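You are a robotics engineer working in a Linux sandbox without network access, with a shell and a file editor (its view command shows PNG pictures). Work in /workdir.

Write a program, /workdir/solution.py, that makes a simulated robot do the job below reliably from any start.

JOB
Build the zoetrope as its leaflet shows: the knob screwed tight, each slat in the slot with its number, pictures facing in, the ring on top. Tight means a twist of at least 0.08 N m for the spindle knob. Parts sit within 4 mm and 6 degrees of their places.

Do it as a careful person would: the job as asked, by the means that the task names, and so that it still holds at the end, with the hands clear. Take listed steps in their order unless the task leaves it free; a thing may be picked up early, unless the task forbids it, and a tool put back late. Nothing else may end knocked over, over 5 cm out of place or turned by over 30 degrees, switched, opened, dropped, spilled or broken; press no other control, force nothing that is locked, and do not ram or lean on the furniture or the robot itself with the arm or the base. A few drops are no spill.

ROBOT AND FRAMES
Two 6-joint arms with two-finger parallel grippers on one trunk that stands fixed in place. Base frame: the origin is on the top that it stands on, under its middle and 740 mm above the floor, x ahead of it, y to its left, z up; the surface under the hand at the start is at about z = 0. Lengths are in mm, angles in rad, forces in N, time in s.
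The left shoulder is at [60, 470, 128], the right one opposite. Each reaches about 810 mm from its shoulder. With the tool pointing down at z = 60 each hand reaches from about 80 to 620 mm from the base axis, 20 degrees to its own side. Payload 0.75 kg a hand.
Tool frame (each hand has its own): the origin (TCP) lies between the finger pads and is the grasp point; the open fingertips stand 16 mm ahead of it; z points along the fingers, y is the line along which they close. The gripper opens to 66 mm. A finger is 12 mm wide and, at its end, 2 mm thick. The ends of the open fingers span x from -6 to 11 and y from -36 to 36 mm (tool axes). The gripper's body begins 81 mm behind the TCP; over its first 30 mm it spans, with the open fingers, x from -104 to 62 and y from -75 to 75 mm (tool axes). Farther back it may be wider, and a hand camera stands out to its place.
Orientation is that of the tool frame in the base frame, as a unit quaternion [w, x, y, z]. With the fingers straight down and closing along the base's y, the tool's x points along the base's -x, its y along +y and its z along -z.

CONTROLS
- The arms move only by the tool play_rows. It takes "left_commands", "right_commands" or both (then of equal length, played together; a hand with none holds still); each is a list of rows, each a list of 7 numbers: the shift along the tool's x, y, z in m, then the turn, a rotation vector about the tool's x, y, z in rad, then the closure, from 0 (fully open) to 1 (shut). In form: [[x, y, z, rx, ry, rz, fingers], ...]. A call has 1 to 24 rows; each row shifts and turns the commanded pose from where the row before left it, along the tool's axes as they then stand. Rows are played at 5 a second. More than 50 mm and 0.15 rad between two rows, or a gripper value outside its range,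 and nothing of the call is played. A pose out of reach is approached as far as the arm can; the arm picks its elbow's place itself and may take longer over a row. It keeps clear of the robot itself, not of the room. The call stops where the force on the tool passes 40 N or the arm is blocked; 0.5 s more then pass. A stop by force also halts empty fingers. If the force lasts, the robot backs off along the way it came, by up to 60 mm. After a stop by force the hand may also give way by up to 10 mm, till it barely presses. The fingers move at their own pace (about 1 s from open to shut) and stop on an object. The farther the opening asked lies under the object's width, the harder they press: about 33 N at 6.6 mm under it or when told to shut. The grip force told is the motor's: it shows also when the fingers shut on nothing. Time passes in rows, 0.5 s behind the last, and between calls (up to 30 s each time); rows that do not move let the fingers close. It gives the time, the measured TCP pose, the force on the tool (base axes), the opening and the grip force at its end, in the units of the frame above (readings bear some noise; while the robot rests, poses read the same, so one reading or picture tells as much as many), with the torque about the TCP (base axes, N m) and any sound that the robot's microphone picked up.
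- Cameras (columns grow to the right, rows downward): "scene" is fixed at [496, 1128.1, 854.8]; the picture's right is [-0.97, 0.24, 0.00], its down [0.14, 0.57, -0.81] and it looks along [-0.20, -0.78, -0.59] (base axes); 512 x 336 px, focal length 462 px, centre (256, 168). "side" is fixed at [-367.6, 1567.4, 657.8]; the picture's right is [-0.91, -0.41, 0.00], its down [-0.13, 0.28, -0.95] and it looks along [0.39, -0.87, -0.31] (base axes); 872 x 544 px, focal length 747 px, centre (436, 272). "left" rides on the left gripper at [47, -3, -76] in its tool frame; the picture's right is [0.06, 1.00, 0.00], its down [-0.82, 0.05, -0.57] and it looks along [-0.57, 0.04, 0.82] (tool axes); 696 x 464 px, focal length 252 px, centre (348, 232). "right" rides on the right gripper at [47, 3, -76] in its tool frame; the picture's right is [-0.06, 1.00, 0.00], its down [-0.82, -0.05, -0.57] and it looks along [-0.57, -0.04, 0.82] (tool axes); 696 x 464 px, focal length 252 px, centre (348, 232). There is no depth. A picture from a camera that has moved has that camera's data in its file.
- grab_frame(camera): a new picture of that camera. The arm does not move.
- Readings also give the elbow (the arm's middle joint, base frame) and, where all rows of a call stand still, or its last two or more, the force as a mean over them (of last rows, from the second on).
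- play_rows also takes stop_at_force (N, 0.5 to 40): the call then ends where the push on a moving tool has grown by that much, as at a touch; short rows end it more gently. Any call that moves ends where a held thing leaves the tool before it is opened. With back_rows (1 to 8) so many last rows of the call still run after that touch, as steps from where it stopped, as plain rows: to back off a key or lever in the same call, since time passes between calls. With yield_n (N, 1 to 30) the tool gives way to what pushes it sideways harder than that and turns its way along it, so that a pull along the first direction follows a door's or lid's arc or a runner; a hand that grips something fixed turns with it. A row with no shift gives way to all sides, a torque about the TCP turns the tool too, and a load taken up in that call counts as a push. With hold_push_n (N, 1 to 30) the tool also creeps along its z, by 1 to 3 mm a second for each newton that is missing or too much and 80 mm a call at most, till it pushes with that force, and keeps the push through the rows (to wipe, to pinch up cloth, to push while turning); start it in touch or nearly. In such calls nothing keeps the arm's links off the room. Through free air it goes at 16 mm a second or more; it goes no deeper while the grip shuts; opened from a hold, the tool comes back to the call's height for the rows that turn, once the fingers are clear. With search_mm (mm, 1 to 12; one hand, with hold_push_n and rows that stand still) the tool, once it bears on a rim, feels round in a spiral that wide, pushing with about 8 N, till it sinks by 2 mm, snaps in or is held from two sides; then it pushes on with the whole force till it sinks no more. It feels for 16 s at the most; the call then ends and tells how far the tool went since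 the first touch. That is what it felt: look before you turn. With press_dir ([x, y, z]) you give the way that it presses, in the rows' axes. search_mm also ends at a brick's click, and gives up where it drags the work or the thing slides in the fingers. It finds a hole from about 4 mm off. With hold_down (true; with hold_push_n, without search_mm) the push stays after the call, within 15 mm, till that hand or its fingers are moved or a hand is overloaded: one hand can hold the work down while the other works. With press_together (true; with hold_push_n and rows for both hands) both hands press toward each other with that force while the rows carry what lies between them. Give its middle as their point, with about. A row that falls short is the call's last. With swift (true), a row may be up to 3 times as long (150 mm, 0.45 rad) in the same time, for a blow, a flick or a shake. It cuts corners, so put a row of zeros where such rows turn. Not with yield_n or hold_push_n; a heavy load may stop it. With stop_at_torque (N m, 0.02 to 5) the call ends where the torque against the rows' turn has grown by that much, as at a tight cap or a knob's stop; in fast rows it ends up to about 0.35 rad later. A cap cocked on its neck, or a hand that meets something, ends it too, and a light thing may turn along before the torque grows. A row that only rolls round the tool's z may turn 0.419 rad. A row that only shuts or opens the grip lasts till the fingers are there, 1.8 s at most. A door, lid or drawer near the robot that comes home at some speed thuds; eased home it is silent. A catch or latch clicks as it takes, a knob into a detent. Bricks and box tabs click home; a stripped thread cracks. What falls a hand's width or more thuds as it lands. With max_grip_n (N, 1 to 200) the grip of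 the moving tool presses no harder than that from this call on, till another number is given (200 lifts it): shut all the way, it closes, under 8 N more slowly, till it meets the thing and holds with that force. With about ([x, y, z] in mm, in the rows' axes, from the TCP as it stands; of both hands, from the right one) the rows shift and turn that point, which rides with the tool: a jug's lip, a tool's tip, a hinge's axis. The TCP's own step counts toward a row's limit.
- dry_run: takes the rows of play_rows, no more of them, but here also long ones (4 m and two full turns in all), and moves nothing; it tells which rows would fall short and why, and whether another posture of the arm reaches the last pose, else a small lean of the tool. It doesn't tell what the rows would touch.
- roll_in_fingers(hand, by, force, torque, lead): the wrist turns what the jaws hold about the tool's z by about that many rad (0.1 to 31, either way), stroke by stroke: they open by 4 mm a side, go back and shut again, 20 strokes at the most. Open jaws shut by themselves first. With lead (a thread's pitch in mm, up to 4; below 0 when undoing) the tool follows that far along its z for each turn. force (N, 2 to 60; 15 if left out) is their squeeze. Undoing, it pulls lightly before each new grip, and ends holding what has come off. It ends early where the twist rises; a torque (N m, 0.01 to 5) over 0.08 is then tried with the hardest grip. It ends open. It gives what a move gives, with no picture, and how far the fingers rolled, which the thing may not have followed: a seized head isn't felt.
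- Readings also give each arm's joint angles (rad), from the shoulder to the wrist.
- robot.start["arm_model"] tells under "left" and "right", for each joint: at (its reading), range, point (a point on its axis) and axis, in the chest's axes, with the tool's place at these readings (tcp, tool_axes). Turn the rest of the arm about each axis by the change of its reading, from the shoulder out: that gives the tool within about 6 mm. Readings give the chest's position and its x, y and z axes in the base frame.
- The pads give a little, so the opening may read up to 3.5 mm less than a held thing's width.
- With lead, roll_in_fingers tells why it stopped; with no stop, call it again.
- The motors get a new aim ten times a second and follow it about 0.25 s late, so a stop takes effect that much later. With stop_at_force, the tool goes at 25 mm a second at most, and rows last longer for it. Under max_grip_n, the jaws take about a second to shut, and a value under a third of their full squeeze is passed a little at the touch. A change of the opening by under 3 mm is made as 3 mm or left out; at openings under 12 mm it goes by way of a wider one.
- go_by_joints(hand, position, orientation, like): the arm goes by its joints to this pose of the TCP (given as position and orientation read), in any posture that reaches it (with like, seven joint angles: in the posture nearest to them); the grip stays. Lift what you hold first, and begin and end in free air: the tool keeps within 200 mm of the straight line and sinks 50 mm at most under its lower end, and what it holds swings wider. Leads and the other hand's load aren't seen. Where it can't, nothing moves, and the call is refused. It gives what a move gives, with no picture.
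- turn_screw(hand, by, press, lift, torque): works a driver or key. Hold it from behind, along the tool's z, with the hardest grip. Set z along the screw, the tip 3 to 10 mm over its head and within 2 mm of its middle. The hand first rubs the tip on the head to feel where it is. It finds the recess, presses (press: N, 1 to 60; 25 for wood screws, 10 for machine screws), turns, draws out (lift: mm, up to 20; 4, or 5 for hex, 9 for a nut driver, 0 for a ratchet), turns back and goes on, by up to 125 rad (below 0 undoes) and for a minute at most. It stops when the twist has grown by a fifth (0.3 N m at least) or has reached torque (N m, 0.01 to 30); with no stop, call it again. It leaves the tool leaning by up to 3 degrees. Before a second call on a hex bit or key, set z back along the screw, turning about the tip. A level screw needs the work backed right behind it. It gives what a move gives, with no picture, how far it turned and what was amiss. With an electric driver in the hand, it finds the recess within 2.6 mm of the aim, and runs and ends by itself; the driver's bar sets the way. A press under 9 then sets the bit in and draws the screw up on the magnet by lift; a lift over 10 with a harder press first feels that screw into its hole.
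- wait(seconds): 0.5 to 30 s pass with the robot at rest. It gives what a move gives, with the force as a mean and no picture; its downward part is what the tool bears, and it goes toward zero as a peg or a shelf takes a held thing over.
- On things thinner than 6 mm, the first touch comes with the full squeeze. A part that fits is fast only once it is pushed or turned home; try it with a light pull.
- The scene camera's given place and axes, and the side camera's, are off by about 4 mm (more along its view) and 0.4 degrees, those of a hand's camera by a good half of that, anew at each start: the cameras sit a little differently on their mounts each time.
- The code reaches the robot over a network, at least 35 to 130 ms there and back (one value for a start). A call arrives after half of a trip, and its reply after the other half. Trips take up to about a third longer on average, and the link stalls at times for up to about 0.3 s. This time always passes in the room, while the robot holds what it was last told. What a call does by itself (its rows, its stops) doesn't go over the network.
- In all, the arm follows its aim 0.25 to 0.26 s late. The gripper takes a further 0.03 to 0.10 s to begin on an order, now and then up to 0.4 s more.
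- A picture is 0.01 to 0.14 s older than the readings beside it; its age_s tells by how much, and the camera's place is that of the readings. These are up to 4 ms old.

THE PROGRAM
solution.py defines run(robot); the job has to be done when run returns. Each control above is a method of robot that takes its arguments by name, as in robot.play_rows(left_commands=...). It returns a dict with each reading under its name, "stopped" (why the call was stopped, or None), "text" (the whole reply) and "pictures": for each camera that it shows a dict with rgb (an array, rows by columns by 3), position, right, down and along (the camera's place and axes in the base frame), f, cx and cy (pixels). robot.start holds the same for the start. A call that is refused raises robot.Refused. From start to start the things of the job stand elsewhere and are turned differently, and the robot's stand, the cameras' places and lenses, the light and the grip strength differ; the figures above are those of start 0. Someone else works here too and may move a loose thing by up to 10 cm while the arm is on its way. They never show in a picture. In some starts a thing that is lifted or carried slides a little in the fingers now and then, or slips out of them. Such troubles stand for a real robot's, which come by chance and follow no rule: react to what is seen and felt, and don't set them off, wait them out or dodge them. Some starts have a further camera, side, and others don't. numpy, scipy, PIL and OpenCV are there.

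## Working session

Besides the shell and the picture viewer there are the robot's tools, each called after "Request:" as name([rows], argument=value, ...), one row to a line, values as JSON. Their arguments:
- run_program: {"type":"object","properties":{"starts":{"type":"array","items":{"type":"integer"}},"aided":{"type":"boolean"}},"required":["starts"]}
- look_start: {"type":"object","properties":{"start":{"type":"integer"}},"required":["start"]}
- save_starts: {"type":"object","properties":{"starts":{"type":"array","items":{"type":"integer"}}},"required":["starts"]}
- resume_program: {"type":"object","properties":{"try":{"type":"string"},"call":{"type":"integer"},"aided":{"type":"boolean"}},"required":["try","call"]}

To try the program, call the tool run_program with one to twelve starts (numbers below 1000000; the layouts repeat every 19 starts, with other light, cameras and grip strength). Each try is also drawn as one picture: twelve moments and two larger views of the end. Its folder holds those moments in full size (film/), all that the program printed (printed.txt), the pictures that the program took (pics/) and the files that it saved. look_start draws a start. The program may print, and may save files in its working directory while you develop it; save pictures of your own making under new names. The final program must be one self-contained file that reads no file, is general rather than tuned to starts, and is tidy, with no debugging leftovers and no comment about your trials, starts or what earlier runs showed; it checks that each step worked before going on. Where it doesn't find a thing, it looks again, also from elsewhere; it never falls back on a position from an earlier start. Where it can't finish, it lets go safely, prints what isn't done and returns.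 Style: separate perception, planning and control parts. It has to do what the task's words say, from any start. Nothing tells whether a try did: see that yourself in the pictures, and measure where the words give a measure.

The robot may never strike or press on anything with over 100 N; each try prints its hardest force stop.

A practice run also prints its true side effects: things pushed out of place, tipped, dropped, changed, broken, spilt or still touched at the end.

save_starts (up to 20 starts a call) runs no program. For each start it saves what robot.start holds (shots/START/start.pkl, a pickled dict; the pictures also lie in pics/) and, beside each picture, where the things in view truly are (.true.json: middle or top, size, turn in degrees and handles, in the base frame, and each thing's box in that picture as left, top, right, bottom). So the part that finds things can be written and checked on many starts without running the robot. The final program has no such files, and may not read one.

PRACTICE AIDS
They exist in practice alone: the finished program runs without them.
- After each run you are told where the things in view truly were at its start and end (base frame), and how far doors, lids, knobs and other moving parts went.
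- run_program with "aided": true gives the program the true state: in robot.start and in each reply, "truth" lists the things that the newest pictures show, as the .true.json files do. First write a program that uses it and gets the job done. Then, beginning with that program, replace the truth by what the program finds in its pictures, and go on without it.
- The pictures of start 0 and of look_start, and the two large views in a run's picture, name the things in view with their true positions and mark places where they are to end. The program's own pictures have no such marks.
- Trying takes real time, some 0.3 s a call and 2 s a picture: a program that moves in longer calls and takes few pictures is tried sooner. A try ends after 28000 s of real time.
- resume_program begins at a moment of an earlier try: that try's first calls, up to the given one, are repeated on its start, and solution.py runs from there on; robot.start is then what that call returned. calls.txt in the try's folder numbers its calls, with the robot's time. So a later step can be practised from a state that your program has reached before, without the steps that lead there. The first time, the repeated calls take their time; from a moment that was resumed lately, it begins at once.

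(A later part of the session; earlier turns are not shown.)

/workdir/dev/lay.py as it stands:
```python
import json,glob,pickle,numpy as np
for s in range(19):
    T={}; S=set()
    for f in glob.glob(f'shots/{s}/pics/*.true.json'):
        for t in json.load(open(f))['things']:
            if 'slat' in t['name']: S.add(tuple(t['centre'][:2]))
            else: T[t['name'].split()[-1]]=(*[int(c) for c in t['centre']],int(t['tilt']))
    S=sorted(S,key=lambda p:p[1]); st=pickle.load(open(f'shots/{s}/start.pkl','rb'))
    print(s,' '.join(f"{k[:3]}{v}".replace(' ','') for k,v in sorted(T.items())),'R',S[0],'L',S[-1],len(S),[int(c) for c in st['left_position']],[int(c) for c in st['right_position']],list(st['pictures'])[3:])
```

```bash
cd /workdir && cat dev/build.sh dev/sum.sh dev/hooks.py && dev/build.sh && python -c "import ast;ast.parse(open('solution.py').read())" && python dev/lay.py | head -40
```

```text
#!/bin/bash
# usage: dev/build.sh final | dev/build.sh [extra dev files]   (dev build with tracing)
cd /workdir
if [ "$1" = final ]; then cat src/*.py > solution.py
else (cat src/*.py; sed '/^exec(open/{r dev/hooks.py
d}' dev/spy.py; [ $# -gt 0 ] && cat "$@") > solution.py; fi
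python -m py_compile solution.py && wc -l solution.py
#!/bin/bash
for d in /workdir/runs/$1_start*; do echo "== $(basename $d)"; grep -E "TROUBLE|CRASH|ValueError|Refused|END|STOPPED" $d/out.txt | grep -v "torque grew" | sed 's/(the readings are.*//; s/  */ /g' | cut -c1-${2:-190} | tail -${3:-7}; done
for n in ('survey', 'study', 'find', 'confirm_base'): trace(Lookout, n, True)
trace(Lookout, 'read_racks', True, lambda r, s: sorted((k, v[:2, 3].round().tolist()) for k, v in s.scene.places.items() if k in NUMBERS))
trace(Lookout, 'sight', after=lambda r, s, v, n: f'{lastfit()} m{s.calibration.misfit:.0f} ' + both(n, s.scene.landmarks.get(n)) if r else lastfit())
trace(Lookout, 'candidates', nargs=0)
trace(Lookout, 'likeliest')
trace(Lookout, 'recognise', after=lambda r, s, n, *a: both(n, s.scene.frame(n)))
trace(Lookout, 'refit', after=lambda r, s, v, n: lastfit() + ' ' + both(n, s.scene.frame(n)))
trace(Lookout, 'check_load', after=lambda r, s, a, *o: lastfit() + ' slid ' + str(twist_between(a.as_taken, a.in_hand) * U6) + both(a.load, a.load_frame))
trace(Lookout, 'check_slat_face', after=lambda r, s, a: lastfit() + ' ' + both(a.load, a.load_frame))
trace(Lookout, 'fit_at_seat', after=lambda r, s, v, n: lastfit() + ' ' + both(n, ST['fit'].pose))
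trace(None, 'choose_grip', after=lambda r, p, n: 'tool ' + brief(p.scene.frame(n) @ r.hold @ pose(axes=np.diag([-1, 1, -1]))))
trace(None, 'choose_centring')
for n in ('pick', 'put_down', 'put_aside', 'bring_foot_near', 'slip_on', 'check_seat', 'start_knob', 'tighten_knob', 'insert_slat', 'lay_ring', 'centre_ring', 'bring_slot_round'): trace(Fitter, n, True)
trace(Fitter, 'close_on', nargs=2, after=lambda r, s, a, t, w: f'gap {a.gap} off {twist_between(t, a.tool) * U6}')
trace(Fitter, 'swing_round')
_settle = Arm.settle
def settle(self, tool, tol, point=(0, 0, 0), *a, **k):
    n = ST['calls']; r = _settle(self, tool, tol, point, *a, **k)
    if not r: say('settle failed', ST['calls'] - n, twist_between(tool @ pose(point), self.tool @ pose(point)) * U6)
    return r
Arm.settle = settle
_lower = Arm.lower
def lower(self, depth, *a, **k):
    z = self.tool[2, 3]; r = _lower(self, depth, *a, **k)
    if self.load: say('lower %.1f went %.1f' % (depth, z - self.tool[2, 3]), self.load_frame[:3, 3] - JOB.scene.axis, 'gap', self.gap)
    return r
Arm.lower = lower
trace(Arm, 'feel_round', after=lambda r, a, w: a.load_frame[:3, 3] - JOB.scene.axis)
trace(Arm, 'roll', after=lambda r, a, *x: 'j5 %.2f z %.1f mz %.2f' % (a.joints[5], a.tool[2, 3], a.moment[2]))
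_attempt = Job.attempt
def attempt(self, step, *a):
    def traced(*a):
        try: return step(*a)
        except Exception as e:
            say('EXC', repr(e), [(f.name, f.lineno) for f in traceback.extract_tb(e.__traceback__) if f.name not in ('w', 'traced')]); raise
    return _attempt(self, traced, *a)
Job.attempt = attempt
2614 solution.py
0 bea(360,229,15,0) dis(153,249,22,7) foo(236,46,47,0) spa(376,77,6,0) R (400.0, -380.0) L (411.0, 474.0) 12 [381, 377, 245] [349, -50, 246] ['side']
1 bea(268,428,15,0) dis(274,234,22,0) foo(325,26,47,0) spa(459,216,15,0) R (497.0, -395.0) L (485.0, 463.0) 12 [286, 207, 301] [286, -35, 265] ['side']
2 bea(198,327,6,0) dis(228,208,21,6) foo(324,34,47,0) spa(208,412,9,90) R (499.0, -416.0) L (475.0, 480.0) 12 [325, 263, 281] [340, -90, 243] ['side']
3 bea(500,504,6,0) dis(137,232,20,5) foo(240,34,47,0) spa(227,457,15,0) R (403.0, -415.0) L (411.0, 474.0) 12 [309, 282, 316] [341, -87, 243] ['side']
4 bea(215,426,6,0) dis(255,282,22,0) foo(352,42,47,0) spa(290,400,15,0) R (480.0, -412.0) L (507.0, 480.0) 12 [275, 221, 325] [286, -40, 283] ['side']
5 bea(254,453,15,0) dis(311,319,22,0) foo(266,95,47,0) spa(113,248,6,0) R (430.0, -360.0) L (461.0, 524.0) 12 [300, 290, 270] [287, -27, 243] ['side']
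6 bea(337,438,15,0) dis(227,248,21,6) foo(318,49,47,0) spa(242,394,15,0) R (511.0, -406.0) L (500.0, 464.0) 12 [345, 235, 245] [344, -77, 243] ['side']
7 bea(292,445,15,0) dis(330,267,22,0) foo(336,25,47,0) spa(205,411,9,90) R (511.0, -406.0) L (477.0, 474.0) 12 [402, 324, 244] [349, -45, 243] ['side']
8 bea(512,482,6,0) dis(246,247,22,0) foo(216,34,47,0) spa(319,112,6,0) R (400.0, -422.0) L (398.0, 451.0) 12 [361, 305, 271] [287, -21, 242] ['side']
9 boa(396,339,11,0) dis(249,420,21,6) foo(350,39,47,0) kno(409,-301,18,0) rin(320,-173,17,0) spa(701,278,6,0) R (501.0, -284.0) L (511.0, 474.0) 10 [338, 244, 245] [340, -94, 243] ['side']
10 bea(268,149,6,0) dis(271,302,22,0) foo(356,34,47,0) spa(314,183,15,0) R (502.0, -389.0) L (511.0, 474.0) 12 [278, 218, 319] [347, -60, 243] ['side']
11 bea(313,499,15,0) dis(261,269,22,0) foo(215,48,47,0) spa(27,148,6,0) R (377.0, -416.0) L (411.0, 474.0) 12 [340, 242, 245] [350, -50, 243] ['side']
12 bea(411,476,15,0) dis(225,301,22,6) foo(317,60,47,0) spa(246,423,15,0) R (499.0, -368.0) L (488.0, 451.0) 12 [411, 368, 244] [287, -25, 243] ['side']
13 bea(241,526,15,0) dis(284,321,22,0) foo(307,90,47,0) spa(163,242,9,90) R (451.0, -333.0) L (427.0, 530.0) 12 [360, 369, 245] [395, -470, 203] ['side']
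14 bea(123,290,6,0) dis(261,269,22,0) foo(237,59,47,0) spa(109,345,6,0) R (398.0, -418.0) L (411.0, 474.0) 12 [292, 300, 331] [350, -48, 243] ['side']
15 bea(428,229,15,0) dis(242,399,22,0) foo(314,6,47,0) spa(632,456,6,0) R (501.0, -411.0) L (491.0, 460.0) 12 [307, 174, 244] [348, -58, 243] ['side']
16 bea(222,68,6,0) dis(237,285,22,0) foo(324,32,47,0) spa(284,416,15,0) R (494.0, -405.0) L (485.0, 480.0) 12 [301, 183, 244] [285, -49, 285] ['side']
17 bea(360,519,6,0) dis(265,235,22,0) foo(335,10,47,0) spa(191,411,6,0) R (490.0, -413.0) L (511.0, 474.0) 12 [304, 178, 245] [342, -88, 244] ['side']
18 bea(472,192,15,0) dis(244,388,21,6) foo(360,9,47,0) spa(388,130,6,0) R (487.0, -393.0) L (506.0, 479.0) 12 [282, 213, 295] [345, -71, 243] ['side']
```

```bash
cd /workdir && ls runs | tail -20; for s in 60 74; do echo == $s; tail -25 runs/024_start$s/out.txt | cut -c1-200; done
```

```text
022_start4
022_start5
023_start40
023_start41
023_start43
023_start45
023_start46
023_start49
023_start50
023_start51
023_start52
023_start53
023_start55
023_start56
024_start59
024_start60
024_start64
024_start70
024_start72
024_start74
== 60
 561   899   confirm_base L v93
 561   899    sight v93 disc -> True fit(0.88,92) d[-0.   0.2  0.1 -0.1  0.1 -0. ] m0 est [235.4   5.1  61.3] ^0.2>179 true [231.0, 4.0, 61.0] ^0>89.0
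 567   904   lower 12.9 went 9.1 [-68.4   2.   59.4] gap 1.9
 568   906   lower 12.4 went 6.0 [-68.6   2.3  53.5] gap 1.9
 571   910  check_seat 12
 572   910   sight v94 disc -> True fit(0.99,83) d[-0.1 -0.   0.  -0.   0.4 -0. ] m0 est [235.3   5.5  61.3] ^0.2>179 true [231.0, 4.0, 61.0] ^0>87.0
 572   910   fit_at_seat v94 12 -> fit(0.92,58) fit(0.92,58) d[-1.1 -0.  -1.3  0.1  0.7  0. ] est [167.4   7.8  95.5] ^1.3>178 true [164.0, 8.0, 95.0] ^0>87.0
 572   910  KEPT ring
 572   910  lay_ring 
 572   910   pick ring
 572   910    choose_grip ring -> (R,[ 38.  -58.7  19. ]^180.0>-150,39.90) tool [ 340.6 -280.5   29. ]^0.2>30
 576   918    refit v95 ring -> True fit(0.97,140) d[ 0.   0.  -0.  -0.7 -0.5 -0.1] est [ 301.9 -222.2   18.2] ^0.2>0 
 580   922    close_on R -> True gap 15.6 off [ 0.1  0.1 -0.2  0.7  1.  -0.6]
 582   927   confirm_base R
 585   933    sight v96 disc -> True fit(0.90,85) d[ 0.  -0.  -0.  -0.3 -0.2  0.1] m0 est [235.3   5.5  61.3] ^0.2>179 true [231.0, 4.0, 61.0] ^0>87.0
 586   933   check_load R v96 -> v97 fit(0.89,248) d[ 1.2 -0.2 -0.4  5.1  2.   1.3] slid [-1.1 -0.5  0.4 -5.5  0.6 -1.3]est [241.7   5.4 172.4] ^0.9>-15 
 593   940   lower 25.4 went 19.3 [ -0.3   0.2 123.9] gap 15.2
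 596   944  centre_ring 
 597   944   sight v98 disc -> False fit(0.14,11) d[ 0.  -0.  -0.  -0.3 -3.6  0. ]
 597   944   fit_at_seat v98 ring -> fit(0.82,116) fit(0.82,116) d[-0.   0.7 -0.  -1.3 -0.7  0.3] est [234.    4.7 133.3] ^0.7>-0 
 597   944  check_seat ring
 598   944   sight v99 disc -> False fit(0.27,20) d[ 0.   0.  -0.   3.3 -2.8 -0. ]
 598   944   fit_at_seat v99 ring -> fit(0.81,115) fit(0.81,115) d[-0.   0.7 -0.  -1.3 -0.7  0.2] est [234.1   4.7 133.2] ^0.7>-0 
 600   951  KEPT end
 600   951  END ['foot', 'bearing', 'disc', 'spacer', 'knob', 1, 2, 3, 4, 5, 6, 7, 8, 9, 10, 11, 12, 'ring'] cpu 89
== 74
 644  1070  check_seat 12
 645  1070   sight v105 disc -> True fit(0.98,81) d[ 0.1 -0.1 -0.  -0.3  0.   0. ] m0 est [235.6   1.3  61.4] ^0.1>-179 true [236.0, 2.0, 61.0] ^0>91.0
 645  1070   fit_at_seat v105 12 -> fit(0.97,61) fit(0.97,61) d[ 0.5 -0.2  0.4 -0.1  0.6  0.9] est [167.3   0.7  96.5] ^0.5>-179 true [167.0, 0.0, 95.0] ^0>91.0
 645  1070  KEPT ring
 645  1070  lay_ring 
 645  1070   pick ring
 645  1070    choose_grip ring -> (R,[ 51.9 -46.9  19. ]^180.0>-135,39.90) tool [ 334.6 -244.8   29.2]^0.7>45
 649  1079    refit v106 ring -> True fit(0.96,131) d[-0.  -0.3 -0.   2.1 -0.6 -1.4] est [ 284.7 -198.4   17.5] ^0.4>0 
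 654  1084    close_on R -> True gap 15.6 off [ 0.1 -0.3 -0.2 -0.4  0.4 -0. ]
 656  1090   confirm_base R
 659  1095    sight v107 disc -> True fit(0.91,89) d[-0.1  0.   0.1  0.4  0.4 -0.1] m1 est [235.7   1.4  61.4] ^0.2>-179 true [236.0, 2.0, 61.0] ^0>91.0
 660  1095   check_load R v107 -> v108 fit(0.73,200) d[-0.8 -0.7 -0.1  1.3 -0.1 -1.7] slid [ 1.1 -0.2  0.1 -1.1 -0.7  1.7]est [234.5   0.4 171.2] ^1.5>-15 
 664  1100   lower 24.7 went 13.1 [  3.1   0.7 130.5] gap 15.6
 665  1102   confirm_base R
 667  1102    sight v109 disc -> True fit(0.92,94) d[-0.1  0.   0.  -0.8  0.5 -0.1] m1 est [235.1   1.8  61.4] ^0.3>-179 true [235.0, 2.0, 61.0] ^0>93.0
 668  1102   check_load R v109 -> v110 fit(0.76,209) d[ 4.2 -5.2 -0.1  2.1  1.1  1.2] slid [-0.8 -6.6 -0.  -2.3 -0.1 -1.2]est [237.8   1.6 160.2] ^6.3>-13 
 671  1107   lower 22.7 went 18.3 [ -0.2   0.  123.2] gap 15.6
 674  1111  centre_ring 
 675  1111   sight v111 disc -> False fit(0.17,12) d[-0.   0.  -0.1 -2.9 -0.2 -0. ]
 675  1111   fit_at_seat v111 ring -> fit(0.95,141) fit(0.95,141) d[ 0.1  0.4  0.  -1.2 -0.5  0.3] est [234.    1.3 133.3] ^0.4>0 
 675  1111  check_seat ring
 676  1111   sight v112 disc -> False fit(0.17,12) d[ 0.  -0.  -0.  -2.4 -0.6 -0. ]
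 676  1111   fit_at_seat v112 ring -> fit(0.95,143) fit(0.95,143) d[ 0.1  0.4  0.  -1.1 -0.5  0.3] est [234.1   1.3 133.3] ^0.4>0 
 678  1118  KEPT end
 678  1118  END ['foot', 'bearing', 'disc', 'spacer', 'knob', 1, 2, 3, 4, 5, 6, 7, 8, 9, 10, 11, 12, 'ring'] cpu 103
```

Request:
run_program(starts=[78,83,89,81,84,87,88,90,94], aided=true)

```text
start 78: the program ran to its end; ended at 535 s after 345 calls; force stops 0; side effects: none; picture: runs/025_start78/film.png
truly, at the start (base frame, mm): zoetrope foot middle [324.0, 34.0, 47.0], turned -92.0 degrees; brass bearing middle [198.0, 327.0, 6.0], turned 94.0 degrees; slotted disc middle [228.0, 208.0, 21.0], turned 83.0 degrees; white spacer middle [208.0, 412.0, 9.0], turned 89.0 degrees; picture slat middle [498.0, -254.0, 52.0], turned -89.0 degrees; picture slat middle [484.0, 373.0, 52.0], turned -85.0 degrees; picture slat middle [499.0, -416.0, 52.0], turned -89.0 degrees; picture slat middle [498.0, 211.0, 52.0], turned -85.0 degrees; picture slat middle [475.0, 480.0, 52.0], turned -85.0 degrees; picture slat middle [498.0, -200.0, 52.0], turned -89.0 degrees; picture slat middle [489.0, 319.0, 52.0], turned -85.0 degrees; picture slat middle [499.0, -362.0, 52.0], turned -89.0 degrees; picture slat middle [480.0, 427.0, 52.0], turned -85.0 degrees; picture slat middle [497.0, -146.0, 52.0], turned -89.0 degrees; picture slat middle [498.0, -308.0, 52.0], turned -89.0 degrees; picture slat middle [494.0, 265.0, 52.0], turned -85.0 degrees
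truly, at the end (base frame, mm): zoetrope foot middle [231.0, 1.0, 47.0], turned -89.0 degrees; brass bearing middle [230.0, 1.0, 42.0], turned 79.0 degrees; slotted disc middle [231.0, 1.0, 61.0], turned 150.0 degrees; white spacer middle [231.0, 1.0, 80.0], turned -165.0 degrees; picture slat middle [172.0, -33.0, 95.0], turned 120.0 degrees; picture slat middle [484.0, 373.0, 52.0], turned -85.0 degrees; picture slat middle [500.0, -416.0, 52.0], turned -90.0 degrees; picture slat middle [498.0, 212.0, 52.0], turned -85.0 degrees; picture slat middle [475.0, 481.0, 52.0], turned -85.0 degrees; picture slat middle [498.0, -200.0, 52.0], turned -90.0 degrees; picture slat middle [489.0, 319.0, 52.0], turned -85.0 degrees; picture slat middle [499.0, -362.0, 52.0], turned -90.0 degrees; picture slat middle [480.0, 427.0, 52.0], turned -85.0 degrees; picture slat middle [497.0, -146.0, 52.0], turned -90.0 degrees; picture slat middle [499.0, -308.0, 52.0], turned -90.0 degrees; picture slat middle [494.0, 265.0, 52.0], turned -85.0 degrees
Stopped: the slat 2 is nowhere to be seen. Not done: slat 2, slat 3, slat 4, slat 5, slat 6, slat 7, slat 8, slat 9, slat 10, slat 11, slat 12, ring.

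start 83: the program ran to its end; ended at 1029 s after 666 calls; force stops 0; side effects: none; picture: runs/025_start83/film.png
truly, at the start (base frame, mm): zoetrope foot middle [336.0, 25.0, 47.0], turned -82.0 degrees; brass bearing middle [292.0, 445.0, 15.0], turned -152.0 degrees; slotted disc middle [330.0, 267.0, 22.0], turned -89.0 degrees; white spacer middle [205.0, 411.0, 9.0], turned 89.0 degrees; picture slat middle [511.0, -244.0, 52.0], turned -90.0 degrees; picture slat middle [479.0, 367.0, 52.0], turned -89.0 degrees; picture slat middle [511.0, -406.0, 52.0], turned -90.0 degrees; picture slat middle [481.0, 205.0, 52.0], turned -89.0 degrees; picture slat middle [477.0, 474.0, 52.0], turned -89.0 degrees; picture slat middle [511.0, -190.0, 52.0], turned -90.0 degrees; picture slat middle [479.0, 313.0, 52.0], turned -89.0 degrees; picture slat middle [511.0, -352.0, 52.0], turned -90.0 degrees; picture slat middle [478.0, 420.0, 52.0], turned -89.0 degrees; picture slat middle [511.0, -136.0, 52.0], turned -90.0 degrees; picture slat middle [511.0, -298.0, 52.0], turned -90.0 degrees; picture slat middle [480.0, 259.0, 52.0], turned -89.0 degrees
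truly, at the end (base frame, mm): zoetrope foot middle [283.0, -2.0, 47.0], turned -83.0 degrees; brass bearing middle [283.0, -2.0, 42.0], turned -113.0 degrees; slotted disc middle [284.0, -2.0, 61.0], turned 89.0 degrees; white spacer middle [284.0, -2.0, 80.0], turned 44.0 degrees; picture slat middle [226.0, 34.0, 95.0], turned 58.0 degrees; picture slat middle [252.0, 56.0, 95.0], turned 29.0 degrees; picture slat middle [286.0, 64.0, 95.0], turned -1.0 degrees; picture slat middle [318.0, 55.0, 95.0], turned -31.0 degrees; picture slat middle [342.0, 30.0, 95.0], turned -61.0 degrees; picture slat middle [350.0, -3.0, 95.0], turned -91.0 degrees; picture slat middle [341.0, -37.0, 95.0], turned -121.0 degrees; picture slat middle [316.0, -61.0, 95.0], turned -152.0 degrees; picture slat middle [282.0, -70.0, 95.0], turned 179.0 degrees; picture slat middle [248.0, -60.0, 95.0], turned 149.0 degrees; picture slat middle [224.0, -34.0, 95.0], turned 119.0 degrees; picture slat middle [216.0, 0.0, 95.0], turned 89.0 degrees
The zoetrope is built.

start 89: the program ran to its end; ended at 877 s after 536 calls; force stops 0; side effects: none; picture: runs/025_start89/film.png
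truly, at the start (base frame, mm): zoetrope foot middle [307.0, 90.0, 47.0], turned -74.0 degrees; brass bearing middle [241.0, 526.0, 15.0], turned -160.0 degrees; slotted disc middle [284.0, 321.0, 22.0], turned -88.0 degrees; white spacer middle [163.0, 242.0, 9.0], turned 102.0 degrees; picture slat middle [452.0, -171.0, 52.0], turned -90.0 degrees; picture slat middle [431.0, 422.0, 52.0], turned -88.0 degrees; picture slat middle [451.0, -333.0, 52.0], turned -90.0 degrees; picture slat middle [436.0, 260.0, 52.0], turned -88.0 degrees; picture slat middle [427.0, 530.0, 52.0], turned -88.0 degrees; picture slat middle [453.0, -117.0, 52.0], turned -90.0 degrees; picture slat middle [432.0, 368.0, 52.0], turned -88.0 degrees; picture slat middle [451.0, -279.0, 52.0], turned -90.0 degrees; picture slat middle [429.0, 476.0, 52.0], turned -88.0 degrees; picture slat middle [453.0, -63.0, 52.0], turned -90.0 degrees; picture slat middle [452.0, -225.0, 52.0], turned -90.0 degrees; picture slat middle [434.0, 314.0, 52.0], turned -88.0 degrees
truly, at the end (base frame, mm): zoetrope foot middle [237.0, 46.0, 47.0], turned -72.0 degrees; brass bearing middle [236.0, 46.0, 42.0], turned 151.0 degrees; slotted disc middle [237.0, 47.0, 61.0], turned -14.0 degrees; white spacer middle [237.0, 47.0, 80.0], turned -149.0 degrees; picture slat middle [284.0, 96.0, 95.0], turned -44.0 degrees; picture slat middle [303.0, 65.0, 95.0], turned -74.0 degrees; picture slat middle [301.0, 31.0, 94.0], turned -104.0 degrees; picture slat middle [287.0, -2.0, 94.0], turned -134.0 degrees; picture slat middle [256.0, -19.0, 94.0], turned -164.0 degrees; picture slat middle [221.0, -18.0, 94.0], turned 166.0 degrees; picture slat middle [191.0, -1.0, 95.0], turned 136.0 degrees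; picture slat middle [173.0, 28.0, 95.0], turned 106.0 degrees; picture slat middle [428.0, 476.0, 52.0], turned -88.0 degrees; picture slat middle [452.0, -64.0, 52.0], turned -91.0 degrees; picture slat middle [450.0, -226.0, 52.0], turned -91.0 degrees; picture slat middle [434.0, 314.0, 52.0], turned -88.0 degrees
Stopped: the slat 8 is nowhere to be seen. Not done: slat 8, slat 9, slat 10, slat 11, slat 12, ring.

start 81: the program ran to its end; ended at 1135 s after 700 calls; force stops 0; side effects: none; picture: runs/025_start81/film.png
truly, at the start (base frame, mm): zoetrope foot middle [266.0, 95.0, 47.0], turned -95.0 degrees; brass bearing middle [254.0, 453.0, 15.0], turned -164.0 degrees; slotted disc middle [311.0, 319.0, 22.0], turned -90.0 degrees; white spacer middle [113.0, 248.0, 6.0], turned -133.0 degrees; picture slat middle [431.0, -199.0, 52.0], turned -90.0 degrees; picture slat middle [461.0, 416.0, 52.0], turned -90.0 degrees; picture slat middle [430.0, -361.0, 52.0], turned -90.0 degrees; picture slat middle [461.0, 254.0, 52.0], turned -90.0 degrees; picture slat middle [461.0, 524.0, 52.0], turned -90.0 degrees; picture slat middle [431.0, -145.0, 52.0], turned -90.0 degrees; picture slat middle [461.0, 362.0, 52.0], turned -90.0 degrees; picture slat middle [430.0, -307.0, 52.0], turned -90.0 degrees; picture slat middle [461.0, 470.0, 52.0], turned -90.0 degrees; picture slat middle [431.0, -91.0, 52.0], turned -90.0 degrees; picture slat middle [430.0, -253.0, 52.0], turned -90.0 degrees; picture slat middle [461.0, 308.0, 52.0], turned -90.0 degrees
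truly, at the end (base frame, mm): zoetrope foot middle [231.0, 19.0, 47.0], turned -97.0 degrees; brass bearing middle [231.0, 19.0, 42.0], turned 140.0 degrees; slotted disc middle [231.0, 19.0, 61.0], turned 102.0 degrees; picture slat middle [168.0, 39.0, 95.0], turned 72.0 degrees; picture slat middle [187.0, 68.0, 95.0], turned 42.0 degrees; picture slat middle [217.0, 83.0, 95.0], turned 12.0 degrees; picture slat middle [252.0, 82.0, 95.0], turned -18.0 degrees; picture slat middle [280.0, 63.0, 95.0], turned -48.0 degrees; picture slat middle [296.0, 33.0, 95.0], turned -78.0 degrees; picture slat middle [294.0, -1.0, 95.0], turned -108.0 degrees; picture slat middle [277.0, -32.0, 95.0], turned -137.0 degrees; picture slat middle [246.0, -48.0, 95.0], turned -168.0 degrees; picture slat middle [211.0, -44.0, 95.0], turned 162.0 degrees; picture slat middle [182.0, -26.0, 95.0], turned 132.0 degrees; picture slat middle [167.0, 4.0, 95.0], turned 102.0 degrees; top ring middle [230.0, 16.0, 132.0], turned -88.0 degrees
The zoetrope is built.

start 84: the program ran to its end; ended at 1027 s after 622 calls; force stops 0; side effects: none; picture: runs/025_start84/film.png
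truly, at the start (base frame, mm): zoetrope foot middle [216.0, 34.0, 47.0], turned -98.0 degrees; brass bearing middle [512.0, 482.0, 6.0], turned -78.0 degrees; slotted disc middle [246.0, 247.0, 22.0], turned -90.0 degrees; white spacer middle [319.0, 112.0, 6.0], turned 116.0 degrees; picture slat middle [401.0, -260.0, 52.0], turned -90.0 degrees; picture slat middle [397.0, 343.0, 52.0], turned -90.0 degrees; picture slat middle [400.0, -422.0, 52.0], turned -90.0 degrees; picture slat middle [396.0, 181.0, 52.0], turned -90.0 degrees; picture slat middle [398.0, 451.0, 52.0], turned -90.0 degrees; picture slat middle [401.0, -206.0, 52.0], turned -90.0 degrees; picture slat middle [397.0, 289.0, 52.0], turned -90.0 degrees; picture slat middle [400.0, -368.0, 52.0], turned -90.0 degrees; picture slat middle [397.0, 397.0, 52.0], turned -90.0 degrees; picture slat middle [401.0, -152.0, 52.0], turned -90.0 degrees; picture slat middle [400.0, -314.0, 52.0], turned -90.0 degrees; picture slat middle [396.0, 235.0, 52.0], turned -90.0 degrees
truly, at the end (base frame, mm): zoetrope foot middle [226.0, -1.0, 47.0], turned -99.0 degrees; slotted disc middle [225.0, -1.0, 61.0], turned 94.0 degrees; white spacer middle [226.0, -1.0, 80.0], turned 25.0 degrees; picture slat middle [165.0, 28.0, 95.0], turned 64.0 degrees; picture slat middle [187.0, 55.0, 95.0], turned 34.0 degrees; picture slat middle [220.0, 66.0, 95.0], turned 4.0 degrees; picture slat middle [254.0, 59.0, 95.0], turned -26.0 degrees; picture slat middle [280.0, 37.0, 95.0], turned -56.0 degrees; picture slat middle [292.0, 4.0, 95.0], turned -86.0 degrees; picture slat middle [287.0, -30.0, 95.0], turned -115.0 degrees; picture slat middle [264.0, -57.0, 95.0], turned -146.0 degrees; picture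 slat middle [231.0, -67.0, 95.0], turned -176.0 degrees; picture slat middle [196.0, -61.0, 95.0], turned 154.0 degrees; picture slat middle [171.0, -38.0, 95.0], turned 124.0 degrees; picture slat middle [159.0, -6.0, 95.0], turned 94.0 degrees; top ring middle [225.0, -1.0, 132.0], turned 19.0 degrees
The zoetrope is built.

start 87: the program ran to its end; ended at 999 s after 629 calls; force stops 0; side effects: none; picture: runs/025_start87/film.png
truly, at the start (base frame, mm): zoetrope foot middle [215.0, 48.0, 47.0], turned -97.0 degrees; brass bearing middle [313.0, 499.0, 15.0], turned 102.0 degrees; slotted disc middle [261.0, 269.0, 22.0], turned -90.0 degrees; white spacer middle [27.0, 148.0, 6.0], turned -9.0 degrees; picture slat middle [388.0, -255.0, 52.0], turned -94.0 degrees; picture slat middle [411.0, 366.0, 52.0], turned -90.0 degrees; picture slat middle [377.0, -416.0, 52.0], turned -94.0 degrees; picture slat middle [411.0, 204.0, 52.0], turned -90.0 degrees; picture slat middle [411.0, 474.0, 52.0], turned -90.0 degrees; picture slat middle [391.0, -201.0, 52.0], turned -94.0 degrees; picture slat middle [411.0, 312.0, 52.0], turned -90.0 degrees; picture slat middle [380.0, -363.0, 52.0], turned -94.0 degrees; picture slat middle [411.0, 420.0, 52.0], turned -90.0 degrees; picture slat middle [395.0, -147.0, 52.0], turned -94.0 degrees; picture slat middle [384.0, -309.0, 52.0], turned -94.0 degrees; picture slat middle [411.0, 258.0, 52.0], turned -90.0 degrees
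truly, at the end (base frame, mm): zoetrope foot middle [236.0, -1.0, 47.0], turned -100.0 degrees; brass bearing middle [236.0, -2.0, 42.0], turned 75.0 degrees; slotted disc middle [236.0, -1.0, 61.0], turned 88.0 degrees; white spacer middle [236.0, -2.0, 80.0], turned 150.0 degrees; picture slat middle [179.0, 35.0, 95.0], turned 58.0 degrees; picture slat middle [205.0, 57.0, 95.0], turned 28.0 degrees; picture slat middle [239.0, 67.0, 95.0], turned -2.0 degrees; picture slat middle [272.0, 57.0, 95.0], turned -32.0 degrees; picture slat middle [297.0, 30.0, 95.0], turned -62.0 degrees; picture slat middle [305.0, -4.0, 95.0], turned -92.0 degrees; picture slat middle [295.0, -38.0, 95.0], turned -122.0 degrees; picture slat middle [268.0, -61.0, 95.0], turned -152.0 degrees; picture slat middle [235.0, -69.0, 95.0], turned 178.0 degrees; picture slat middle [201.0, -59.0, 95.0], turned 148.0 degrees; picture slat middle [178.0, -33.0, 95.0], turned 118.0 degrees; picture slat middle [169.0, 1.0, 95.0], turned 88.0 degrees
The zoetrope is built.

start 88: the program ran to its end; ended at 1048 s after 642 calls; force stops 0; side effects: none; picture: runs/025_start88/film.png
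truly, at the start (base frame, mm): zoetrope foot middle [317.0, 60.0, 47.0], turned -83.0 degrees; brass bearing middle [411.0, 476.0, 15.0], turned 69.0 degrees; slotted disc middle [225.0, 301.0, 22.0], turned 6.0 degrees; white spacer middle [246.0, 422.0, 15.0], turned -120.0 degrees; picture slat middle [486.0, -207.0, 52.0], turned -85.0 degrees; picture slat middle [485.0, 343.0, 52.0], turned -92.0 degrees; picture slat middle [499.0, -368.0, 52.0], turned -85.0 degrees; picture slat middle [480.0, 181.0, 52.0], turned -92.0 degrees; picture slat middle [488.0, 451.0, 52.0], turned -92.0 degrees; picture slat middle [482.0, -153.0, 52.0], turned -85.0 degrees; picture slat middle [483.0, 289.0, 52.0], turned -92.0 degrees; picture slat middle [495.0, -314.0, 52.0], turned -85.0 degrees; picture slat middle [487.0, 397.0, 52.0], turned -92.0 degrees; picture slat middle [477.0, -99.0, 52.0], turned -85.0 degrees; picture slat middle [490.0, -261.0, 52.0], turned -85.0 degrees; picture slat middle [482.0, 235.0, 52.0], turned -92.0 degrees
truly, at the end (base frame, mm): zoetrope foot middle [228.0, 17.0, 47.0], turned -91.0 degrees; brass bearing middle [228.0, 17.0, 42.0], turned 2.0 degrees; slotted disc middle [228.0, 17.0, 61.0], turned 102.0 degrees; white spacer middle [228.0, 17.0, 80.0], turned 99.0 degrees; picture slat middle [166.0, 38.0, 95.0], turned 72.0 degrees; picture slat middle [185.0, 66.0, 95.0], turned 42.0 degrees; picture slat middle [215.0, 83.0, 95.0], turned 12.0 degrees; picture slat middle [250.0, 81.0, 95.0], turned -18.0 degrees; picture slat middle [279.0, 62.0, 95.0], turned -48.0 degrees; picture slat middle [294.0, 30.0, 95.0], turned -78.0 degrees; picture slat middle [292.0, -4.0, 95.0], turned -108.0 degrees; picture slat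 middle [273.0, -34.0, 95.0], turned -138.0 degrees; picture slat middle [242.0, -48.0, 95.0], turned -168.0 degrees; picture slat middle [207.0, -47.0, 95.0], turned 162.0 degrees; picture slat middle [178.0, -28.0, 95.0], turned 132.0 degrees; picture slat middle [161.0, 3.0, 95.0], turned 102.0 degrees
The zoetrope is built.

start 90: the program ran to its end; ended at 1072 s after 679 calls; force stops 0; side effects: none; picture: runs/025_start90/film.png
truly, at the start (base frame, mm): zoetrope foot middle [237.0, 59.0, 47.0], turned -105.0 degrees; brass bearing middle [123.0, 290.0, 6.0], turned 29.0 degrees; slotted disc middle [261.0, 269.0, 22.0], turned -90.0 degrees; white spacer middle [109.0, 345.0, 6.0], turned -127.0 degrees; picture slat middle [395.0, -256.0, 52.0], turned -89.0 degrees; picture slat middle [411.0, 366.0, 52.0], turned -90.0 degrees; picture slat middle [398.0, -418.0, 52.0], turned -89.0 degrees; picture slat middle [411.0, 204.0, 52.0], turned -90.0 degrees; picture slat middle [411.0, 474.0, 52.0], turned -90.0 degrees; picture slat middle [394.0, -202.0, 52.0], turned -89.0 degrees; picture slat middle [411.0, 312.0, 52.0], turned -90.0 degrees; picture slat middle [397.0, -364.0, 52.0], turned -89.0 degrees; picture slat middle [411.0, 420.0, 52.0], turned -90.0 degrees; picture slat middle [393.0, -148.0, 52.0], turned -89.0 degrees; picture slat middle [396.0, -310.0, 52.0], turned -89.0 degrees; picture slat middle [411.0, 258.0, 52.0], turned -90.0 degrees
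truly, at the end (base frame, mm): zoetrope foot middle [238.0, 0.0, 47.0], turned -105.0 degrees; brass bearing middle [238.0, -1.0, 42.0], turned -64.0 degrees; slotted disc middle [238.0, 0.0, 61.0], turned 88.0 degrees; white spacer middle [238.0, -1.0, 80.0], turned 112.0 degrees; picture slat middle [182.0, 35.0, 95.0], turned 58.0 degrees; picture slat middle [207.0, 58.0, 95.0], turned 28.0 degrees; picture slat middle [240.0, 67.0, 95.0], turned -2.0 degrees; picture slat middle [274.0, 57.0, 95.0], turned -32.0 degrees; picture slat middle [298.0, 32.0, 95.0], turned -62.0 degrees; picture slat middle [306.0, -3.0, 95.0], turned -92.0 degrees; picture slat middle [295.0, -36.0, 95.0], turned -122.0 degrees; picture slat middle [270.0, -61.0, 95.0], turned -152.0 degrees; picture slat middle [235.0, -67.0, 95.0], turned 178.0 degrees; picture slat middle [203.0, -56.0, 95.0], turned 148.0 degrees; picture slat middle [179.0, -32.0, 95.0], turned 118.0 degrees; picture slat middle [172.0, 2.0, 95.0], turned 88.0 degrees
The zoetrope is built.

start 94: the program ran to its end; ended at 1022 s after 643 calls; force stops 0; side effects: none; picture: runs/025_start94/film.png
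truly, at the start (base frame, mm): zoetrope foot middle [360.0, 9.0, 47.0], turned -111.0 degrees; brass bearing middle [472.0, 192.0, 15.0], turned -107.0 degrees; slotted disc middle [244.0, 388.0, 21.0], turned -154.0 degrees; white spacer middle [388.0, 130.0, 6.0], turned 0.0 degrees; picture slat middle [489.0, -231.0, 52.0], turned -91.0 degrees; picture slat middle [506.0, 371.0, 52.0], turned -90.0 degrees; picture slat middle [487.0, -393.0, 52.0], turned -91.0 degrees; picture slat middle [505.0, 209.0, 52.0], turned -90.0 degrees; picture slat middle [506.0, 479.0, 52.0], turned -90.0 degrees; picture slat middle [490.0, -177.0, 52.0], turned -91.0 degrees; picture slat middle [506.0, 317.0, 52.0], turned -90.0 degrees; picture slat middle [488.0, -339.0, 52.0], turned -91.0 degrees; picture slat middle [506.0, 425.0, 52.0], turned -90.0 degrees; picture slat middle [490.0, -123.0, 52.0], turned -91.0 degrees; picture slat middle [488.0, -285.0, 52.0], turned -91.0 degrees; picture slat middle [506.0, 263.0, 52.0], turned -90.0 degrees
truly, at the end (base frame, mm): zoetrope foot middle [229.0, -7.0, 47.0], turned -101.0 degrees; brass bearing middle [229.0, -7.0, 42.0], turned -150.0 degrees; slotted disc middle [229.0, -7.0, 61.0], turned 90.0 degrees; white spacer middle [229.0, -7.0, 80.0], turned -112.0 degrees; picture slat middle [171.0, 27.0, 95.0], turned 60.0 degrees; picture slat middle [196.0, 52.0, 95.0], turned 30.0 degrees; picture slat middle [229.0, 61.0, 95.0], turned 0.0 degrees; picture slat middle [263.0, 52.0, 95.0], turned -30.0 degrees; picture slat middle [288.0, 27.0, 95.0], turned -60.0 degrees; picture slat middle [297.0, -7.0, 95.0], turned -90.0 degrees; picture slat middle [288.0, -40.0, 95.0], turned -120.0 degrees; picture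 slat middle [263.0, -65.0, 95.0], turned -150.0 degrees; picture slat middle [230.0, -73.0, 95.0], turned -180.0 degrees; picture slat middle [197.0, -64.0, 95.0], turned 150.0 degrees; picture slat middle [172.0, -40.0, 95.0], turned 120.0 degrees; picture slat middle [161.0, -7.0, 95.0], turned 90.0 degrees
The zoetrope is built.
```

```bash
cd /workdir; dev/sum.sh 025 200 8; for s in 78 89; do grep -n "read_racks" runs/025_start$s/out.txt | cut -c1-330; done; cat dev/shot.py dev/off.py dev/load.py
```

```text
== 025_start78
 324 502 TROUBLE pick the slat 2 is nowhere to be seen
 334 517 TROUBLE pick the slat 2 is nowhere to be seen
 344 532 TROUBLE pick the slat 2 is nowhere to be seen
 345 535 END ['foot', 'bearing', 'disc', 'spacer', 'knob', 1] cpu 47
== 025_start81
 700 1135 END ['foot', 'bearing', 'disc', 'spacer', 'knob', 1, 2, 3, 4, 5, 6, 7, 8, 9, 10, 11, 12, 'ring'] cpu 101
== 025_start83
 175 269 STOPPED stopped in row 3 (left hand): it sank and bears again, or is held from two sides; the commanded pose is now the measured one
 624 971 TROUBLE check_seat the ring does not sit in its place
 666 1029 END ['foot', 'bearing', 'disc', 'spacer', 'knob', 1, 2, 3, 4, 5, 6, 7, 8, 9, 10, 11, 12, 'ring'] cpu 87
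== 025_start84
 622 1027 END ['foot', 'bearing', 'disc', 'spacer', 'knob', 1, 2, 3, 4, 5, 6, 7, 8, 9, 10, 11, 12, 'ring'] cpu 92
== 025_start87
 629 999 END ['foot', 'bearing', 'disc', 'spacer', 'knob', 1, 2, 3, 4, 5, 6, 7, 8, 9, 10, 11, 12, 'ring'] cpu 93
== 025_start88
 528 863 TROUBLE pick the right hand cannot reach [ 481. -101. 155.]
 642 1048 END ['foot', 'bearing', 'disc', 'spacer', 'knob', 1, 2, 3, 4, 5, 6, 7, 8, 9, 10, 11, 12, 'ring'] cpu 98
== 025_start89
 484 799 TROUBLE check_seat the slat 8 does not sit in its place
 525 859 TROUBLE pick the slat 8 is nowhere to be seen
 535 874 TROUBLE pick the slat 8 is nowhere to be seen
 536 877 END ['foot', 'bearing', 'disc', 'spacer', 'knob', 1, 2, 3, 4, 5, 6, 7] cpu 77
== 025_start90
 209 324 STOPPED stopped in row 3 (left hand): it sank and bears again, or is held from two sides; the commanded pose is now the measured one
 679 1072 END ['foot', 'bearing', 'disc', 'spacer', 'knob', 1, 2, 3, 4, 5, 6, 7, 8, 9, 10, 11, 12, 'ring'] cpu 99
== 025_start94
 643 1022 END ['foot', 'bearing', 'disc', 'spacer', 'knob', 1, 2, 3, 4, 5, 6, 7, 8, 9, 10, 11, 12, 'ring'] cpu 116
42:  44    67  read_racks 
43:  54    92  read_racks  -> None [(1, [499.0, -259.0]), (3, [498.0, -420.0]), (6, [499.0, -204.0]), (8, [499.0, -367.0]), (10, [499.0, -150.0]), (11, [499.0, -313.0])]
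191: 313   484     read_racks 
192: 324   502     read_racks  -> None [(3, [497.0, -420.0]), (6, [496.0, -203.0]), (8, [497.0, -366.0]), (10, [496.0, -149.0]), (11, [497.0, -312.0])]
199: 324   502     read_racks 
200: 334   517     read_racks  -> None [(3, [497.0, -419.0]), (6, [497.0, -203.0]), (8, [497.0, -366.0]), (10, [496.0, -148.0]), (11, [497.0, -311.0])]
207: 334   517     read_racks 
208: 344   532     read_racks  -> None [(3, [497.0, -419.0]), (6, [497.0, -203.0]), (8, [497.0, -365.0]), (10, [496.0, -149.0]), (11, [497.0, -311.0])]
42:  44    67  read_racks 
43:  54    93  read_racks  -> None [(1, [451.0, -171.0]), (2, [430.0, 424.0]), (3, [449.0, -334.0]), (4, [435.0, 261.0]), (5, [427.0, 531.0]), (6, [451.0, -117.0]), (7, [432.0, 369.0]), (8, [449.0, -281.0]), (9, [429.0, 477.0]), (10, [452.0, -63.0]), (11, [450.0, -227.0]), (12, [433.0, 315.0])]
326: 505   829     read_racks 
327: 515   844     read_racks  -> None [(9, [427.0, 478.0]), (10, [451.0, -65.0]), (11, [449.0, -227.0]), (12, [432.0, 316.0])]
329: 515   844     read_racks 
330: 525   859     read_racks  -> None [(9, [427.0, 478.0]), (10, [451.0, -65.0]), (11, [448.0, -227.0]), (12, [432.0, 316.0])]
337: 525   859     read_racks 
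338: 535   874     read_racks  -> None [(9, [427.0, 478.0]), (10, [451.0, -65.0]), (11, [447.0, -228.0]), (12, [432.0, 316.0])]
exec(open('/workdir/dev/load.py').read())
U6 = np.array([57.3, 57.3, 57.3, 1, 1, 1])
def shots(run):
    V = {}
    for d in pickle.load(open(f'/workdir/runs/{run}/shots.pkl', 'rb')): V[d['id']] = d
    def get(i):
        d = V[i]; rgb = cv2.imread(f'/workdir/runs/{run}/v/{i}.jpg')[..., ::-1]
        v = View(dict(rgb=rgb, f=d['focal'], cx=d['centre'][0] + .5, cy=d['centre'][1] + .5), d['camera']); v.__dict__.update(d)
        return v.without(carry(v.tool, h) for h in finger_hulls(v.gap))
    get.all = V
    return get
def truth(v, name): return [t for t in v.truth or [] if t['name'].endswith(name)]
if __name__ == '__main__' and len(__import__('sys').argv) > 2 and __import__('sys').argv[0].endswith('shot.py'):
    import sys; ims = []
    for a in sys.argv[1:]:
        if not a.isdigit(): g = shots(a); continue
        v = g(int(a)); items = []
        if v.load: items.append(carry(v.tool @ v.in_hand, np.concatenate(bodies(v.load))))
        else: items.append(np.zeros((1, 3)))
        items.append(np.concatenate([carry(f, b) for n, f in v.things.items() for b in bodies(n)]) if v.things else np.zeros((1, 3)))
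        im = overlay(v, items, k=1); cv2.putText(im, a, (5, 20), 0, .7, (255, 255, 0), 2); ims.append(im)
    sheet(ims, min(len(ims), 2 if len(ims) < 5 else 3), scale=1 if len(ims) < 5 else 0.75)
exec(open('/workdir/dev/shot.py').read())
class Dummy: Refused = KeyError
def offline(path):
    K, START, st = pickle.load(open('/workdir/runs/' + path + '.pkl', 'rb')); R = Dummy(); R.start = START
    job = Job(R); job.calibration.__dict__.update(K['cal']); job.scene.__dict__.update(K['scene']); job.scene.landmarks = job.calibration.landmarks; job.lookout.__dict__.update(K['look'])
    for a, d in zip(job.arms, K['arms']): a.__dict__.update(d)
    return job
def put(arm, tool):
    arm.joints = arm.joints_for(tool); arm.read = arm.chain.forward(arm.joints)
import os, glob, pickle
os.environ['OMP_NUM_THREADS']='1'; os.environ['OPENBLAS_NUM_THREADS']='1'
for _f in sorted(glob.glob('/workdir/src/*.py')): exec(compile(open(_f).read(), _f, 'exec'))
np.set_printoptions(precision=2, suppress=True, linewidth=220)
def overlay(v, items, box=None, k=2, gamma=1):
    im = cv2.resize((255*(v.rgb/255)**gamma).astype(np.uint8), None, fx=k, fy=k, interpolation=cv2.INTER_CUBIC)
    for P, col in zip(items, [(0,255,255),(255,0,255),(0,0,255),(0,255,0)]*9):
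        for p in v.project(P):
            if np.all(np.abs(p) < 5000): cv2.circle(im, (int((p[0] + .5) * k), int((p[1] + .5) * k)), 1, col, -1)
    if box is not None:
        x0,y0,x1,y1=[int(b) for b in box]; im=cv2.copyMakeBorder(im,400*k,400*k,400*k,400*k,cv2.BORDER_CONSTANT)[(y0+400)*k:(y1+400)*k, (x0+400)*k:(x1+400)*k]
    return im
def around(v,p,r): u=np.clip(v.project(p),-100,800).astype(int); return (u[0]-r,u[1]-r,u[0]+r,u[1]+r)
def sheet(ims, cols, out='/workdir/tmp/m.png', scale=1):
    h=max(i.shape[0] for i in ims); w=max(i.shape[1] for i in ims); M=np.zeros((h*((len(ims)+cols-1)//cols),w*cols,3),np.uint8)
    for j,i in enumerate(ims): M[j//cols*h:j//cols*h+i.shape[0],j%cols*w:j%cols*w+i.shape[1]]=i
    if scale!=1: M=cv2.resize(M,None,fx=scale,fy=scale,interpolation=cv2.INTER_AREA)
    cv2.imwrite(out,M[...,::-1])
def pts(shape,T,v): return placed(shape(carry(inverse(T),v.eye)),T).points
def load_log(run): return pickle.load(open(f'/workdir/runs/{run}/log.pkl','rb'))
class Replay:
    def __init__(s,L): s.start=L[0][2]
    def grab_frame(s,**k): return s.next
def views_of(run):
    L=load_log(run); st=L[0][2]; C=Calibration({s:Chain(st['arm_model'][s],pose(st['chest position'])) for s in SIDES}); R=Replay(L); A={s:Arm(R,s,C) for s in SIDES}; V=[]; tr=st.get('truth')
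    for i,(n,k,r,tag) in enumerate(L):
        if 'left_position' in r:
            for a in A.values(): a.take(r)
        if n=='grab_frame' and k['camera'] in SIDES:
            R.next=r; v=A[k['camera']].look(); v.truth=r.get('truth'); v.call=i; v.tag=tag; V.append(v)
    return st,C,V
```

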